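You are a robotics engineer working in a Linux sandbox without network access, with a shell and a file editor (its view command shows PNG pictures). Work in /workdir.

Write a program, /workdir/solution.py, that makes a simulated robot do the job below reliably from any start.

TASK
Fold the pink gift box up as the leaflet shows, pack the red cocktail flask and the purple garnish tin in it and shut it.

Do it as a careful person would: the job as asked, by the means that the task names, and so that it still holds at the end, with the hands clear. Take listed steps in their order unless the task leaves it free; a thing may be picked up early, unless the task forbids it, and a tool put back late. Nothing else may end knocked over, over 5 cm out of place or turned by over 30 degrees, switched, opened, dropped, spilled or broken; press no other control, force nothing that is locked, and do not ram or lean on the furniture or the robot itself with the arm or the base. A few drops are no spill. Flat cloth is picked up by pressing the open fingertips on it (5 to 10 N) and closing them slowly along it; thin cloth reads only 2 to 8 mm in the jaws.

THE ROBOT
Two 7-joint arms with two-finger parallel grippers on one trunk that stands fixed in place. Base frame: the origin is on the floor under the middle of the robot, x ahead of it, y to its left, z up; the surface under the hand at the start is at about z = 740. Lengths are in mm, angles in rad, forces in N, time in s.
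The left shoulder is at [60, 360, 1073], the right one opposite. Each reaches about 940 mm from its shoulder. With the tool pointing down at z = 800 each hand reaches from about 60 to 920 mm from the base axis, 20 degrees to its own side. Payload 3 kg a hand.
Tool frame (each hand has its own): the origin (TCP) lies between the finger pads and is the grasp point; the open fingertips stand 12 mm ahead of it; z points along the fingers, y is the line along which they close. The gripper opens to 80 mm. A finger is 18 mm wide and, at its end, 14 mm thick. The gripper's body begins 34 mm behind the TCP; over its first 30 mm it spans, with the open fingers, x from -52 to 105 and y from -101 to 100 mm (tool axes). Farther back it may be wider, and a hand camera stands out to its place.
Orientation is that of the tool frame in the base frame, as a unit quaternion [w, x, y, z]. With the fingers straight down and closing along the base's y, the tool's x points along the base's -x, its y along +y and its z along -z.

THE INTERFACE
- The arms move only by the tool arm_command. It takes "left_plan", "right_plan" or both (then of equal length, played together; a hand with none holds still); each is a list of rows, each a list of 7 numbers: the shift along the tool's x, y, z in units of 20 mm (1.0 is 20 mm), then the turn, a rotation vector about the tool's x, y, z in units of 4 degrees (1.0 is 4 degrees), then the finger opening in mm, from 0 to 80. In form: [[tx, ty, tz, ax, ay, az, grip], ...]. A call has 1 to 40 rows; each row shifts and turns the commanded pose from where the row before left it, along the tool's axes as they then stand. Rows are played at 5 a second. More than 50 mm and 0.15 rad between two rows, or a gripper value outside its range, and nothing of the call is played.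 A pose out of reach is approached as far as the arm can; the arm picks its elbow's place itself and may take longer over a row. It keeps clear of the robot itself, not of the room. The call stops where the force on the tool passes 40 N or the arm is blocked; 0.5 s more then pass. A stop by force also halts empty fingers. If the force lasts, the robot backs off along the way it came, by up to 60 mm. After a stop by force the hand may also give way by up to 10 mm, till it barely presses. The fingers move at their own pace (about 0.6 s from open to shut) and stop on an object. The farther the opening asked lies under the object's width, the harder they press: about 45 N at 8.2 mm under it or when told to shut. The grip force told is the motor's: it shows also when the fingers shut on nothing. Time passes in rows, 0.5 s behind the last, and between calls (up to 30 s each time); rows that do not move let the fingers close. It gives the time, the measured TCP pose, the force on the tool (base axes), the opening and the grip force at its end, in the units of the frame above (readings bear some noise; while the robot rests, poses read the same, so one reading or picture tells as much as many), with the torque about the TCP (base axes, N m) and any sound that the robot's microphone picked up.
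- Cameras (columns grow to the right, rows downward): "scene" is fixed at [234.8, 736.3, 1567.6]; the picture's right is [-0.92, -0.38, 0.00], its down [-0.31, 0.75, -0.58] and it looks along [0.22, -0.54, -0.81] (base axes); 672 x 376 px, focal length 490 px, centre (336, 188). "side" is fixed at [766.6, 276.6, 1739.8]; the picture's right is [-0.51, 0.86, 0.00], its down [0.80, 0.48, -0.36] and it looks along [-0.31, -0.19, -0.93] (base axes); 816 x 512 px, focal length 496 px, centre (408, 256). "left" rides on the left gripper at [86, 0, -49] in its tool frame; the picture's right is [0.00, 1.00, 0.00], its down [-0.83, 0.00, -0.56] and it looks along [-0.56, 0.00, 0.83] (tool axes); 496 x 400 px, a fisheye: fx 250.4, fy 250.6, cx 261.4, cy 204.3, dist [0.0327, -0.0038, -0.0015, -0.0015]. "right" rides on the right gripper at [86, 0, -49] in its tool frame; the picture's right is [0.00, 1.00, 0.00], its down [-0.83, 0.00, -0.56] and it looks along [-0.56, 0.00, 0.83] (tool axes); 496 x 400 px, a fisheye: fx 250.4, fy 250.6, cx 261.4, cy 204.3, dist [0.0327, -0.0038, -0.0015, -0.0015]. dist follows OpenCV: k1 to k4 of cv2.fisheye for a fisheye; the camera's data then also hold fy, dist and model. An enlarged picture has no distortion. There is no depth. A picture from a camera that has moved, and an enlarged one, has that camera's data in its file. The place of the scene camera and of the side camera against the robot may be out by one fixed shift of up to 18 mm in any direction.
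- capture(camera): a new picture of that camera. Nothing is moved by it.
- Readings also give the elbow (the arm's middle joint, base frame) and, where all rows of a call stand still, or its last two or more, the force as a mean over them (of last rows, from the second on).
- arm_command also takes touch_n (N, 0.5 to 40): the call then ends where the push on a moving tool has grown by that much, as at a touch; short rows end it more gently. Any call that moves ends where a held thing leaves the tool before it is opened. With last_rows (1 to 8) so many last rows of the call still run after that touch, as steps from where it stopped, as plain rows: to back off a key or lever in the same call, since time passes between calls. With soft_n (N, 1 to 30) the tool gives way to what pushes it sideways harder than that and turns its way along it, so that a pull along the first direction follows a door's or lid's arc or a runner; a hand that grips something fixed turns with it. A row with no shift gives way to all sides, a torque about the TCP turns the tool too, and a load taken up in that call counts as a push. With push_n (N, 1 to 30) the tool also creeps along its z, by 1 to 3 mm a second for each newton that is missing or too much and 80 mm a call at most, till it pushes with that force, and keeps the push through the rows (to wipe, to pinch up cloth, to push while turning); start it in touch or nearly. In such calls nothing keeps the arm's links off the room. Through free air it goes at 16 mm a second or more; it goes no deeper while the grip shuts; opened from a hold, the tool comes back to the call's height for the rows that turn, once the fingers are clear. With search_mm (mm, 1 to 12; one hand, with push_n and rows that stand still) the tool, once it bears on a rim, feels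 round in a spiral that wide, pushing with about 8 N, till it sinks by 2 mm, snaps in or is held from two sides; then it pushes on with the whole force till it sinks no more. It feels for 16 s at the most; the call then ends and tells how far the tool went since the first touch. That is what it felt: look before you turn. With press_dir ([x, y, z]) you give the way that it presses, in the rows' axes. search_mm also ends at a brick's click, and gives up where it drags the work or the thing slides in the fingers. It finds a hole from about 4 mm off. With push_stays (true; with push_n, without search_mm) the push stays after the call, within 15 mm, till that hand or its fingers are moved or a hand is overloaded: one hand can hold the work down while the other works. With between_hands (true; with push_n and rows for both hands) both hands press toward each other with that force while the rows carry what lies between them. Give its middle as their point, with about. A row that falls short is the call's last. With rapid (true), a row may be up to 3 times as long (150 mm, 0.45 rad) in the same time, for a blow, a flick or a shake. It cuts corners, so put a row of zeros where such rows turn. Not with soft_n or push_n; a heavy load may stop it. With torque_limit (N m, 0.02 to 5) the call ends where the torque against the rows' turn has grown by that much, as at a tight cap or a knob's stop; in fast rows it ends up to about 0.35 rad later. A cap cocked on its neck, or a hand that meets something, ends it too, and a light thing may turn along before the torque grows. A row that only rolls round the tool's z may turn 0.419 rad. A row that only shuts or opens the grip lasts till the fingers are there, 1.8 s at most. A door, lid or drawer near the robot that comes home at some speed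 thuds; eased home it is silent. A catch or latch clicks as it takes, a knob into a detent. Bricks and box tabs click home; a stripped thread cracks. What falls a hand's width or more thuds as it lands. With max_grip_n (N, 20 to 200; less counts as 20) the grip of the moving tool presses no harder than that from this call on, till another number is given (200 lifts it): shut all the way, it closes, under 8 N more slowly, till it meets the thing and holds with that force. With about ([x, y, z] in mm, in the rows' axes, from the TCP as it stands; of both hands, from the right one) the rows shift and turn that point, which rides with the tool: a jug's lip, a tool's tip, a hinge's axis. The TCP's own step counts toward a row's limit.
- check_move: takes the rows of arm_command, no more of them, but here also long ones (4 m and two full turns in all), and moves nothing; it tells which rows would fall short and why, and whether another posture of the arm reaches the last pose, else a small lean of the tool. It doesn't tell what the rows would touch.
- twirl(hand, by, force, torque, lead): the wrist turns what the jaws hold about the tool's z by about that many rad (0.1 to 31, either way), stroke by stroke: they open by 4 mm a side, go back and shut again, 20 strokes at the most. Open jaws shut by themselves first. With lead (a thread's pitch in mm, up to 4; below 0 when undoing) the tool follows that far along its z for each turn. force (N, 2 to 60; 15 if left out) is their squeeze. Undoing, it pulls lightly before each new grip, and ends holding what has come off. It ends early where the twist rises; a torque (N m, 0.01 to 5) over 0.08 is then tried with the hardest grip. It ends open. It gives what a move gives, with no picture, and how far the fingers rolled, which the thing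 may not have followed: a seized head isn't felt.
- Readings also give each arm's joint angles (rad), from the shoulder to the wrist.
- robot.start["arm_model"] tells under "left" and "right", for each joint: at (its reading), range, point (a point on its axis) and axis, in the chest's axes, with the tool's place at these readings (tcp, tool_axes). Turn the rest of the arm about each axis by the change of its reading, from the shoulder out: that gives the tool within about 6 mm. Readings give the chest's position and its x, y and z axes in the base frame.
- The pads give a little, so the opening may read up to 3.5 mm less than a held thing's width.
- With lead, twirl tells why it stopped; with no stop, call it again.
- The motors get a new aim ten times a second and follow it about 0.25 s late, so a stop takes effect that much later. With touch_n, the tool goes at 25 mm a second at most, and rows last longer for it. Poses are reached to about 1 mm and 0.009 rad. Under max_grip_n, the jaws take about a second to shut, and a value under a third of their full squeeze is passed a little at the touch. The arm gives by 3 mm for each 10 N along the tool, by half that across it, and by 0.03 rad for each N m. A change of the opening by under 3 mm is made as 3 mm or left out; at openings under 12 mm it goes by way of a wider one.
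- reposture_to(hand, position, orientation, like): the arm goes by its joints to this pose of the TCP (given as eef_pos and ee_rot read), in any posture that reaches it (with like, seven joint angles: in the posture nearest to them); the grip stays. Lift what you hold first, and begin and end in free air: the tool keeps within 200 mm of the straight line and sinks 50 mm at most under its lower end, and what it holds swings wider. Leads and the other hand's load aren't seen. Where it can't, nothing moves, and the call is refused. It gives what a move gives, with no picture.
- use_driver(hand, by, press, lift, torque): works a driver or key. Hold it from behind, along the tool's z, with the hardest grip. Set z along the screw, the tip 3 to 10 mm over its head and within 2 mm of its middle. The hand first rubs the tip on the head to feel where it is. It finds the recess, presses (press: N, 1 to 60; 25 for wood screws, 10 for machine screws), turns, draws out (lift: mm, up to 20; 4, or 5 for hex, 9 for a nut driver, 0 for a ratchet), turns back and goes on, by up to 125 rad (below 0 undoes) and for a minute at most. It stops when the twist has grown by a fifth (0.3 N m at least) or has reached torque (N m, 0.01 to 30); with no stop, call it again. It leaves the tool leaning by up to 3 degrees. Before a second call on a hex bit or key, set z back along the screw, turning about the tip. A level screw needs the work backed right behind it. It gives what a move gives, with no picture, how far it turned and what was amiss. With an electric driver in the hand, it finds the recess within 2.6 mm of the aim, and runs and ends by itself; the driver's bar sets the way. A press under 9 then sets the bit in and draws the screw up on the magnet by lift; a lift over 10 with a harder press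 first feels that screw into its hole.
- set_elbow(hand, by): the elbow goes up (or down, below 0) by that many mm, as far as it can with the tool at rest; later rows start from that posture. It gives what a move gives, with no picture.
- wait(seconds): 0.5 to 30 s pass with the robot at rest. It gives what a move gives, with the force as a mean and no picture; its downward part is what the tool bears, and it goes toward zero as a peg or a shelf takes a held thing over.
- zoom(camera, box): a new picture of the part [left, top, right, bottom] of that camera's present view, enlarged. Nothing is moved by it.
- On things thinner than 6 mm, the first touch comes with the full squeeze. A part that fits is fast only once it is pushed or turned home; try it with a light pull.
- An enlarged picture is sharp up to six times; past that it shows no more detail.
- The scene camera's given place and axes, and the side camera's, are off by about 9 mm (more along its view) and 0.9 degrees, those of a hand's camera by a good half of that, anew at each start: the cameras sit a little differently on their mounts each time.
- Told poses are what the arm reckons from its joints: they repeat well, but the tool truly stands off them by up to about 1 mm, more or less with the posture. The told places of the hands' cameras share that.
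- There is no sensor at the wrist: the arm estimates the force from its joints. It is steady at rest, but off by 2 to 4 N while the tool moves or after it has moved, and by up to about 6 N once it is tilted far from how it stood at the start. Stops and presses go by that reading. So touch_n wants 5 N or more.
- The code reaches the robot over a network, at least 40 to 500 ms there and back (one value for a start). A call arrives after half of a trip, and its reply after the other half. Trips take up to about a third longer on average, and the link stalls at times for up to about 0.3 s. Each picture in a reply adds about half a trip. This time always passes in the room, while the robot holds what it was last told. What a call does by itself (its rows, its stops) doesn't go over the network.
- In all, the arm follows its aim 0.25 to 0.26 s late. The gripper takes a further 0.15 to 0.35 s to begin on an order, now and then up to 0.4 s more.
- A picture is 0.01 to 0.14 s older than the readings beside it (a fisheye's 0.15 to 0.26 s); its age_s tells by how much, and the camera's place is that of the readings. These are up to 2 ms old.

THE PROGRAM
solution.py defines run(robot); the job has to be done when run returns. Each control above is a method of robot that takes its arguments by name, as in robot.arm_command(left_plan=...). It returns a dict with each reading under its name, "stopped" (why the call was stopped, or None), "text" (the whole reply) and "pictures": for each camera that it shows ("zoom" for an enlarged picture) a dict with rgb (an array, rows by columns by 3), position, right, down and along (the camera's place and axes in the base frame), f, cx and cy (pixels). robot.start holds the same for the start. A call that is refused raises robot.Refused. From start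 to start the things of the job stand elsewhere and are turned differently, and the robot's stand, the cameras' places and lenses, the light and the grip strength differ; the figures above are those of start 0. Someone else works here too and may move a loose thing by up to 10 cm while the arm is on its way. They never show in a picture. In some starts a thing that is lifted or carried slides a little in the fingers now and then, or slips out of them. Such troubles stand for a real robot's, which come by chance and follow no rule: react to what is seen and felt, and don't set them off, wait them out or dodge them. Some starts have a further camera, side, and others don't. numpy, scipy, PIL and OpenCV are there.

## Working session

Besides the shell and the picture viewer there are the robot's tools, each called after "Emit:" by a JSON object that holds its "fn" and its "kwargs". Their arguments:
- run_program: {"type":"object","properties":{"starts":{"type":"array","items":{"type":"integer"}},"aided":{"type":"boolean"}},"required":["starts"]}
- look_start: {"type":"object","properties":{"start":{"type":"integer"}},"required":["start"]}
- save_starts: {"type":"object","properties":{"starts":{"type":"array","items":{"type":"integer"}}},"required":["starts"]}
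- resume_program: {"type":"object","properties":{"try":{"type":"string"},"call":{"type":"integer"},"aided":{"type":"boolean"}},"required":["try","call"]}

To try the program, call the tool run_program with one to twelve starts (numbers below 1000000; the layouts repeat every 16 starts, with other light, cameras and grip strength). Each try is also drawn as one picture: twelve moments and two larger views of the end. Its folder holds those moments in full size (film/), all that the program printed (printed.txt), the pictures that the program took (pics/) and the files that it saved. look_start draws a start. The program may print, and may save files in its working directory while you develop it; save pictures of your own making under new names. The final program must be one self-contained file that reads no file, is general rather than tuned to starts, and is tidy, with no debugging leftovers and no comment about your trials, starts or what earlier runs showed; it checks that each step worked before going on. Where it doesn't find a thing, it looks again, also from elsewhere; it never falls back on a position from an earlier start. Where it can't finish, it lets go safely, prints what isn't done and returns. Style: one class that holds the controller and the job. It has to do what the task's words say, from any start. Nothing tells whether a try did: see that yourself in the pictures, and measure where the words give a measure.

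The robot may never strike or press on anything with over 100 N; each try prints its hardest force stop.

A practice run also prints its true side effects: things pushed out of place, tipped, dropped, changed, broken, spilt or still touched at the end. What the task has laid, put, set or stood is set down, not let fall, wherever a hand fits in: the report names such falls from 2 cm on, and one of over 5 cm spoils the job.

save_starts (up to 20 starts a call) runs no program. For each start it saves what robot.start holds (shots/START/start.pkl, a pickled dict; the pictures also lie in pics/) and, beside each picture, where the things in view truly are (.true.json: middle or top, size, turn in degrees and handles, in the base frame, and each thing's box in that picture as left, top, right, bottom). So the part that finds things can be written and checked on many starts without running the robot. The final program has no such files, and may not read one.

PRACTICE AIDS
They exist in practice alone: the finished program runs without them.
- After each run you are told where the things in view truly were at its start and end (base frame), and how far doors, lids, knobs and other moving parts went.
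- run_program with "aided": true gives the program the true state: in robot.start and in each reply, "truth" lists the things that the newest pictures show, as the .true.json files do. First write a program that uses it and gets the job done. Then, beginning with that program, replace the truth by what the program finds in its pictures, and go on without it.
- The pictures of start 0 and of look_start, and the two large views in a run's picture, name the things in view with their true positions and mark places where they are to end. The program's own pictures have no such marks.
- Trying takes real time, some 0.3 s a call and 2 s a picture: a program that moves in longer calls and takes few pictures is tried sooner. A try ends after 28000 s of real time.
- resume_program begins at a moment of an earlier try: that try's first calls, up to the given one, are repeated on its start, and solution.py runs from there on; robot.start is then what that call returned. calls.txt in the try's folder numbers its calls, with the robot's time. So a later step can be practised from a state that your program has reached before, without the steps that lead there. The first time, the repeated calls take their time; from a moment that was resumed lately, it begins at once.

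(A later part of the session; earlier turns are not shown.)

View /workdir/dev/a.png

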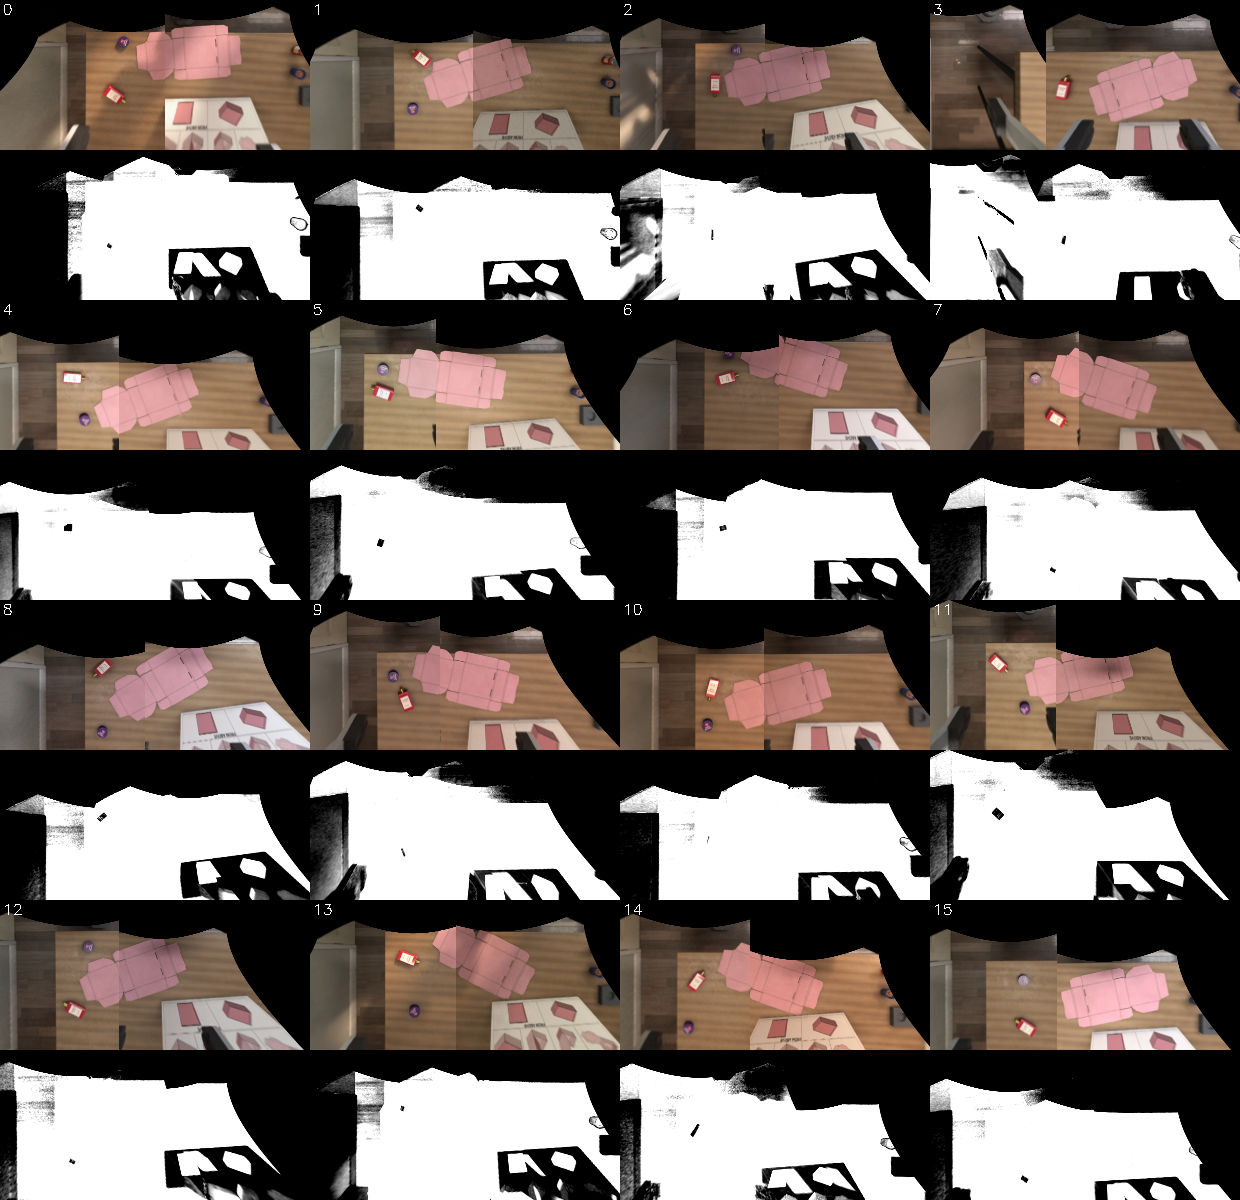

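```bash
cd /workdir; ls; ls src dev runs | head -150
```

```text
dev
pics
runs
shots
solution.py
src
start0
dev:
a.png
b.png
c.png
e1.py
e10.py
e11.py
e12.py
e13.py
e14.py
e15.py
e16.py
e17.py
e18.py
e19.py
e2.py
e20.py
e21.py
e3.py
e4.py
e5.py
e6.py
e7.py
e8.py
e9.py
geo.py
last.sh
lib.py
m_left.png
m_right.png
m_scene.png
m_side.png
mk.sh
mock.py
mont.py
p1.py
p2.py
p3.py
p4.py
p5.py
p6.py
p7.py
p8.py
rect.py
t1.py
t2.py
t3.py
top.py
vt.py

runs:
002_start6
003_start5
004_start5
005_start5
006_start5
007_start5
008_start5
009_start5
010_start5
011_start5
012_start5
013_start5
014_start5
015_start10
016_start10
017_start10
018_start10
019_start10
020_start10
021_start10
022_start10
023_start10
024_start10
025_start10
026_start10
027_start10
028_start10
029_start10
030_start10
031_start10
032_start10
033_start10
034_start10
035_start10
036_start10
037_start10
038_start10
039_start10
040_start10
041_start16
041_start17
041_start19
041_start23
041_start24
041_start29
041_start30
041_start31

src:
a_head.py
b_see.py
```

```bash
cd /workdir; cat src/a_head.py; cat src/b_see.py; cat dev/vt.py
```

```text
"""Fold the pink gift box, pack the flask and the tin, and shut the lid.

Box axes: u runs from the lid end to the front, v across it, z up; the origin
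is the middle of the base, on the table. Lengths are in mm, angles in degrees.
"""
import cv2
import numpy as np
from scipy.spatial.transform import Rotation

TABLE = 740.0
UP = np.array([0.0, 0.0, 1.0])
DOWN = np.diag([-1.0, 1.0, -1.0])   # fingers down, camera toward the robot
HANDS = ('left', 'right')
SHOULDER = {'left': np.array([60.0, 360.0]), 'right': np.array([60.0, -360.0])}
REACH = 785.0                       # of an upright hand, level from its shoulder

TIP = 12.0                          # fingertips ahead of the TCP
PAD_HALF = 8.8                      # half the width of a fingertip
PAD_THICK = 14.3
CARD_HALF = 1.4                     # half the thickness of the card
CREASE_Z = 1.5                      # creases above the table

WALL = 53.0                         # from the foot crease to the top of a wall
SIDE_V, EAR_U, END_U = 76.5, 78.2, 81.5
LID, WING_V, WING, FLAP = 153.0, 72.3, 44.0, 43.8
FLAP_U = -END_U - WALL - LID
POSE = ('x', 'y', 'yaw')

AREA = ((200.0, 1100.0), (-700.0, 850.0))   # where things are looked for
CELL = 5.0
MAP_ORIGIN = np.array([340.0, 140.0])       # the base's middle in the map of panels
EDGE_NOISE = 2.0                            # pixels


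def rot(axis, degrees):
    """Rotation matrix about an axis."""
    axis = np.asarray(axis, float)
    return cv2.Rodrigues(axis * (np.radians(degrees) / np.linalg.norm(axis)))[0]


def unit(degrees):
    """Unit vector in a plane."""
    return np.array([np.cos(np.radians(degrees)), np.sin(np.radians(degrees))])


def part(kind, sign):
    """Name of the panel of a pair that lies on the given side of v."""
    return kind + ('+' if sign > 0 else '-')


def blank_panels():
    """The flat blank: name -> (parent, point on the crease, way out, outline).

    The side of an outline that closes it, last corner to first, is its crease.
    """
    def both(half):
        return half + [(u, -v) for u, v in half[::-1]]

    panels = {
        'base': (None, None, None, both([(-81.5, 76.5), (81.5, 76.5)])),
        'front': ('base', (81.5, 0), (1, 0), both([(81.5, 77.8), (134.5, 77.8)])),
        'rim': ('front', (134.5, 0), (1, 0), both([(134.5, 75.0), (141.3, 75.0)])),
        'inner': ('rim', (141.3, 0), (1, 0), both(
            [(141.3, 73.8), (191.4, 70.8), (191.4, 59), (194.4, 57), (194.4, 26), (191.4, 24)])),
        'back': ('base', (-81.5, 0), (-1, 0), both([(-81.5, 76.3), (-134.5, 76.3)])),
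        'lid': ('back', (-134.5, 0), (-1, 0), both([(-134.5, 73.0), (-288.3, 73.0)])),
        'flap': ('lid', (-288.0, 0), (-1, 0), both([(-288.3, 67), (-332.1, 55.3)])),
    }
    side = [(-78.2, 76.5), (-78.2, 129.3), (78.2, 129.3), (78.2, 76.5)]
    wing = [(-141.8, 72.3), (-143.8, 81), (-150.2, 90), (-160.3, 99), (-174, 108),
            (-190, 116.3), (-263.8, 116.3), (-281, 72.3)]
    for sv in (1, -1):
        panels[part('side', sv)] = ('base', (0, sv * SIDE_V), (0, sv), [(u, sv * v) for u, v in side])
        panels[part('wing', sv)] = ('lid', (0, sv * WING_V), (0, sv), [(u, sv * v) for u, v in wing])
        for su, kind, end in ((1, 'front ear', 137.3), (-1, 'back ear', 139.0)):
            ear = [(78.2, 79.5), (end, 79.5), (end, 117.3), (end - 19.8, 127.5), (78.2, 127.5)]
            panels[part(kind, sv)] = (part('side', sv), (su * EAR_U, 0), (su, 0),
                                      [(su * u, sv * v) for u, v in ear])
    return panels


def outline_samples(panels, spacing=7.0):
    """Points along all outlines, with their tangents and outward normals.

    'kind' is 0 at a corner, 1 on a crease, 2 on a cut edge and 3 in a tab slot.
    """
    rows = []
    for index, (parent, _, _, outline) in enumerate(panels.values()):
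        corners = np.array(outline, float)
        winding = np.sign(cv2.contourArea(corners.astype(np.float32), True))
        for k, start in enumerate(corners):
            step = corners[(k + 1) % len(corners)] - start
            length = np.linalg.norm(step)
            along = step / length
            out = winding * np.array([along[1], -along[0]])
            joined = any(p[0] == list(panels)[index] and out @ p[2] > 0.99 for p in panels.values())
            kind = 1 if joined or parent is None or k == len(corners) - 1 else 2
            count = int(round(length / spacing))
            rows.append([*start, *along, *out, index, 0])
            rows += [[*(start + step * (j + 0.5) / count), *along, *out, index, kind] for j in range(count)]
    rows += [[74.5, sv * v, 0, 1, 1, 0, 0, 3] for sv in (1, -1) for v in np.arange(28, 57, spacing)]
    rows = np.array(rows)

    def spatial(first):
        return np.column_stack([rows[:, first:first + 2], np.zeros(len(rows))])
    return {'at': spatial(0), 'along': spatial(2), 'out': spatial(4),
            'panel': rows[:, 6].astype(int), 'kind': rows[:, 7].astype(int)}


PANELS = blank_panels()
SAMPLES = outline_samples(PANELS)
RINGS = [np.flatnonzero((SAMPLES['panel'] == i) & (SAMPLES['kind'] < 3)) for i in range(len(PANELS))]


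def read(image, pixels):
    """Values of an image at sub-pixel places; zero outside of it."""
    grid = (np.asarray(pixels, np.float32) - 0.5).reshape(-1, pixels.shape[-2], 2)
    values = cv2.remap(image, grid[..., 0], grid[..., 1], cv2.INTER_LINEAR)
    return values.reshape(pixels.shape[:-1] + image.shape[2:])


    # ------------------------------------------------------------ pictures

    def make_view(self, hand, picture):
        """A hand camera's picture, with maps of how pink and how wooden it is."""
        rgb = cv2.GaussianBlur(picture['rgb'].astype(np.float32), (0, 0), 0.8)
        red, green, blue = cv2.split(rgb)
        light = (red + green + blue) / 3 + 10
        usable = light > 28
        usable[int(0.87 * len(usable)):] = False     # the gripper's body
        magenta = (red + blue - 2 * green) / light
        warmth = (red - blue) / light
        if hand not in self.cast:
            warm = usable & (warmth > np.percentile(warmth[usable], 60))
            wood = warm & (magenta < np.percentile(magenta[warm], 20) + 0.1)
            self.cast[hand] = np.median(magenta[wood]), np.median(warmth[wood])
        magenta -= self.cast[hand][0]
        warmth -= self.cast[hand][1]
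        pink = np.clip((magenta - 0.1) / 0.16, 0, 1) * usable
        wood = np.clip((warmth + 0.26) / 0.1, 0, 1) * (1 - pink) * usable
        level = np.clip(magenta, 0, 0.6) * usable
        groove = cv2.morphologyEx(level, cv2.MORPH_BLACKHAT, np.ones((9, 9), np.uint8))
        return {**picture, 'hand': hand, 'rgb': rgb, 'usable': usable, 'magenta': magenta,
                'axes': np.column_stack([picture['right'], picture['down'], picture['along']]),
                'pink': pink.astype(np.float32), 'wood': wood.astype(np.float32),
                'ink': (magenta * light).astype(np.float32),
                'vote': (1.2 * pink - 0.8 * wood - 0.2 * usable).astype(np.float32),
                'groove': cv2.GaussianBlur(np.clip(groove / 0.25 - 0.2, 0, 1).astype(np.float32), (0, 0), 1.0)}

    def camera(self, view, state=None):
        """Place and axes of a view's camera, corrected for how it sits on its mount."""
        mount = np.array([(state or self.state)[view['hand'], k] for k in range(6)])
        return view['position'] + view['axes'] @ mount[:3], view['axes'] @ cv2.Rodrigues(np.radians(mount[3:]))[0]

    def project(self, view, points, state=None):
        """Pixels of points in a fisheye view."""
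        place, axes = self.camera(view, state)
        x, y, z = np.moveaxis((points - place) @ axes, -1, 0)
        radius = np.hypot(x, y) + 1e-9
        angle = np.arctan2(radius, z)
        bend = np.polyval([*view['dist'][::-1], 1], np.minimum(angle, 1.4) ** 2)
        scale = angle * bend / radius
        return np.stack([view['cx'] + view['f'] * x * scale, view['cy'] + view['fy'] * y * scale], -1)

    def plan_view(self, view, key, height=0.0, cell=CELL):
        """One of a view's maps, laid out on a level plane: rows are x, columns y."""
        x, y = np.meshgrid(np.arange(*AREA[0], cell), np.arange(*AREA[1], cell), indexing='ij')
        return read(view[key], self.project(view, np.stack([x, y, np.full_like(x, TABLE + height)], -1)))

    # ------------------------------------------------------------ box model

    @staticmethod
    def panel_frames(state):
        """Turns and shifts that take each panel from the flat blank to its place."""
        frames = {'base': (rot(UP, state['yaw']), np.array([state['x'], state['y'], TABLE + CREASE_Z]))}
        for name, (parent, crease, out, _) in PANELS.items():
            if parent:
                turn, shift = frames[parent]
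                fold, crease = rot((out[1], -out[0], 0), state[name]), np.array([*crease, 0.0])
                frames[name] = turn @ fold, shift + turn @ (crease - fold @ crease)
        return np.array([f[0] for f in frames.values()]), np.array([f[1] for f in frames.values()])

    def outline(self, state, lift=0.0):
        """The outline samples in the room, raised off the middle of the card by lift."""
        turns, shifts = (a[SAMPLES['panel']] for a in self.panel_frames(state))
        return np.einsum('nij,nj->ni', turns, SAMPLES['at'] + np.outer(lift, UP)) + shifts

    def render(self, view, state):
        """What a view should show: the box's silhouette and the pixels of its outlines."""
        turns, shifts = self.panel_frames(state)
        eye = self.camera(view, state)[0]
        facing = np.sign(np.einsum('ni,ni->n', eye - shifts, turns[:, :, 2]))
        lift = CARD_HALF * facing[SAMPLES['panel']]
        pixels = self.project(view, self.outline(state, lift), state)
        mask = np.zeros(view['pink'].shape, np.uint8)
        for ring in RINGS:
            cv2.fillPoly(mask, [np.rint((pixels[ring] - 0.5) * 8).astype(np.int32)], 1, shift=3)
        return mask.astype(np.float32), pixels, lift

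    def visible_edges(self, view, state):
        """Which outline samples no panel hides, and which of these show a cut face."""
        turns, shifts = self.panel_frames(state)
        eye, points = self.camera(view, state)[0], self.outline(state)
        seen = SAMPLES['kind'] > 0
        for index, (turn, shift) in enumerate(zip(turns, shifts)):
            start, end = (points - shift) @ turn, (eye - shift) @ turn
            crosses = (start[:, 2] * end[2] < 0) & (np.abs(start[:, 2]) > 2)
            hit = start + (end - start) * (start[:, 2:] / (start[:, 2:] - end[2] + 1e-9))
            seen &= ~(crosses & (read(self.panel_map, hit[:, :2] + MAP_ORIGIN) == index + 1))
        sight = eye - points
        out = np.einsum('nij,nj->ni', turns[SAMPLES['panel']], SAMPLES['out'])
        width = 2 * CARD_HALF * view['f'] * np.einsum('ni,ni->n', out, sight) / np.einsum('ni,ni->n', sight, sight)
        cut = (SAMPLES['kind'] == 2) & (width > 1.3) & (points[:, 2] > TABLE + 8)
        return seen, seen & (cut | (SAMPLES['kind'] == 3))

    def agreement(self, views, state, grooves=False):
        """How well a state of the box explains the pink in the views."""
        score = 0.0
        for view in views:
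            score += float(np.vdot(self.render(view, state)[0], view['vote']))
            if grooves:
                pixels = self.project(view, self.outline(state), state)
                score += 40 * read(view['groove'], pixels)[self.visible_edges(view, state)[1]].sum()
        return score

    def match_edges(self, view, state, span):
        """Pair the model's edges with those that a view shows within span pixels.

        Gives the samples paired, their lifts, the pixels found, the directions
        searched, and how many samples the view plainly contradicts.
        """
        mask, pixels, lift = self.render(view, state)
        seen, cut = self.visible_edges(view, state)
        points = self.outline(state)
        along = np.einsum('nij,nj->ni', self.panel_frames(state)[0][SAMPLES['panel']], SAMPLES['along'])
        middles = self.project(view, points, state)
        tangent = self.project(view, points + along, state) - middles
        size = np.linalg.norm(tangent, axis=1, keepdims=True)
        tangent /= size + 1e-9
        normal = tangent[:, ::-1] * [1, -1]
        normal *= np.where(read(mask, pixels + 2 * normal) > read(mask, pixels - 2 * normal), -1, 1)[:, None]

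        def covered(offset):
            return read(mask, pixels + offset * normal) > 0.5
        rim = seen & covered(-3) & ~covered(1.5) & ~covered(3.5) & ~covered(6) & (SAMPLES['kind'] < 3)
        groove = cut & covered(-6) & covered(6)
        inside = cv2.erode(view['usable'].astype(np.float32), np.ones((3, 3)), borderValue=0)
        index = np.flatnonzero((rim | groove) & (size[:, 0] > 0.25) & (read(inside, pixels) > 0.5))
        if not len(index):
            return index, lift * 0, np.zeros((0, 2)), np.zeros((0, 2)), 0
        lift = np.where(rim | (SAMPLES['kind'] == 3), lift, 0.0)
        start = np.where(rim[:, None], pixels, self.project(view, self.outline(state, lift), state))[index]
        rim, normal, tangent = rim[index], normal[index], tangent[index]

        offsets = np.arange(-span - 5, span + 5.1, 0.5)
        lines = start[:, None] + offsets[:, None] * normal[:, None]
        ink, pink, wood, dark = (np.mean([read(view[key], lines + k * tangent[:, None]) for k in (-2, 0, 2)], 0)
                                 for key in ('ink', 'pink', 'wood', 'groove'))
        kernel = np.arange(-10, 11) * np.exp(-0.5 * (np.arange(-10, 11) / 2.5) ** 2)
        fall = cv2.filter2D(ink, -1, -kernel[None] / np.abs(kernel).sum())[:, 10:-10]
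        step = np.clip(pink[:, 4:-16] - pink[:, 16:-4], 0, 1)
        response = np.where(rim[:, None], fall * (step > 0.5) / 8, dark[:, 10:-10] * 3)
        offsets = offsets[10:-10]
        best = np.argmax(response * (1 - 0.5 * (offsets / span) ** 2), axis=1)
        rows = np.arange(len(best))
        near = np.abs(np.arange(len(offsets)) - best[:, None]) <= 4
        weight = np.clip(response - 0.6 * response[rows, best][:, None], 0, None) * near + 1e-9
        found = start + normal * ((weight @ offsets) / weight.sum(1))[:, None]
        good = (response[rows, best] > 0.6) & (best > 0) & (best < len(offsets) - 1)
        middle = pink.shape[1] // 2
        wrong = rim & ~good & ((wood[:, middle - 9] > 0.6) | (pink[:, middle + 9] > 0.6))
        return index[good], lift, found[good], normal[good], int(wrong.sum())

    def refine(self, views, state, spread, spans=(9, 5, 3, 3)):
        """Fit the named values to the edges in the views; spread is how far each may be off.

        Gives the state, the uncertainty of each value, the number of edge points
        that agree with it and their share of all that say anything.
        """
        names, prior, state = list(spread), dict(state), dict(state)
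        sigma = np.array([spread[n] for n in names], float)
        for span in spans:
            pairs = [self.match_edges(view, state, span) for view in views]

            def misfit(trial):
                return np.concatenate([
                    np.einsum('ni,ni->n', self.project(view, self.outline(trial, lift)[index], trial) - found, normal)
                    for view, (index, lift, found, normal, _) in zip(views, pairs)])
            error = misfit(state)
            slope = np.column_stack([(misfit({**state, n: state[n] + 0.05}) - error) / 0.05 for n in names])
            gone = np.array([state[n] - prior[n] for n in names])
            change = np.zeros(len(names))
            for scale in (span, span / 2, span / 4, span / 4):
                weight = 1 / (1 + ((error + slope @ change) / scale) ** 2) ** 2 / EDGE_NOISE ** 2
                stiffness = slope.T @ (slope * weight[:, None]) + np.diag(sigma ** -2)
                change = -np.linalg.solve(stiffness, slope.T @ (weight * error) + gone / sigma ** 2)
            for name, delta in zip(names, change):
                state[name] += delta
        error = np.abs(error + slope @ change)
        agree = int((error < 2).sum())
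        share = agree / max(1, len(error) + sum(pair[4] for pair in pairs))
        return state, dict(zip(names, np.sqrt(np.diag(np.linalg.inv(stiffness))))), agree, share

    def slide(self, views, state, steps=(12, 6, 3)):
        """Shift and turn the model for as long as it covers the pink better."""
        best = self.agreement(views, state)
        for step in steps:
            for _ in range(12):
                trials = [{**state, name: state[name] + sign * step / (4 if name == 'yaw' else 1)}
                          for name in POSE for sign in (1, -1)]
                scores = [self.agreement(views, trial) for trial in trials]
                if max(scores) <= best:
                    break
                best, state = max(scores), trials[int(np.argmax(scores))]
        return state

    def scan(self, views, state, name, low, high):
        """The fold angle within the bounds that suits the views best."""
        angles = np.arange(low, high + 1, 3.0)
        scores = [self.agreement(views, {**state, name: a}, True) - 0.5 * abs(a - state[name]) for a in angles]
        return {**state, name: float(angles[int(np.argmax(scores))])}

    def search_table(self, views, state):
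        """Look for the box, folded as it is, all over the table."""
        votes = np.mean([self.plan_view(view, 'vote', 3) for view in views], 0).astype(np.float32)
        half = int(350 / CELL)
        votes = cv2.copyMakeBorder(votes, half, half, half, half, cv2.BORDER_CONSTANT, value=0)
        found = []
        for yaw in range(0, 360, 5):
            points = self.outline({**state, 'x': 0, 'y': 0, 'yaw': yaw})[:, 1::-1] / CELL + half
            stamp = np.zeros((2 * half + 1,) * 2, np.float32)
            for ring in RINGS:
                cv2.fillPoly(stamp, [np.rint(points[ring]).astype(np.int32)], 1)
            _, score, _, (column, row) = cv2.minMaxLoc(cv2.matchTemplate(votes, stamp, cv2.TM_CCORR))
            found.append((score, yaw, AREA[0][0] + row * CELL, AREA[1][0] + column * CELL))
        first = max(found)
        opposite = max(f for f in found if abs((f[1] - first[1]) % 360 - 180) < 30)
        trials = [self.slide(views, {**state, 'x': x, 'y': y, 'yaw': yaw}) for _, yaw, x, y in (first, opposite)]
        return max(trials, key=lambda trial: self.agreement(views, trial))

# offline vision harness
import sys,json,glob,pickle,time,numpy as np,cv2
np.set_printoptions(precision=1,suppress=True,linewidth=200)
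src=open('/workdir/src/a_head.py').read()+'class V:\n'+open('/workdir/src/b_see.py').read()
import os
if os.path.exists('/workdir/src/b2_things.py'): src+=open('/workdir/src/b2_things.py').read()
exec(src)
def load(f):
    p={k:(np.array(v) if isinstance(v,list) else v) for k,v in json.load(open(f[:-4]+'.json')).items()}
    p['rgb']=cv2.imread(f)[:,:,::-1]; return p
def new():
    v=V(); v.cast={}; v.state={n:0. for n in [*POSE,*PANELS]}; v.state.update({(h,k):0. for h in HANDS for k in range(6)})
    v.panel_map=np.zeros((280,540),np.float32)
    for i,p in enumerate(PANELS.values()): cv2.fillPoly(v.panel_map,[np.rint(np.array(p[3])+MAP_ORIGIN-.5).astype(np.int32)],i+1)
    return v
def view(v,f): return v.make_view('left' if 'left' in f.split('/')[-1] else 'right',load(f))
def draw(v,w,st,span=3,s=2):
    im=cv2.resize(np.ascontiguousarray(w['rgb'][:,:,::-1]).astype(np.uint8),None,fx=s,fy=s,interpolation=cv2.INTER_CUBIC)
    mask,px,lift=v.render(w,st); seen,cut=v.visible_edges(w,st)
    for p,a in zip(px,seen):
        if a and np.abs(p).max()<2000: cv2.circle(im,tuple(np.rint(p*s-.5).astype(int)),1,(255,255,0),-1)
    i,l,f,n,wr=v.match_edges(w,st,span)
    for p in f: cv2.circle(im,tuple(np.rint(p*s-.5).astype(int)),1,(0,255,0),-1)
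    return im
MOUNT={(h,k):(6. if k<3 else .6) for h in HANDS for k in range(6)}
```

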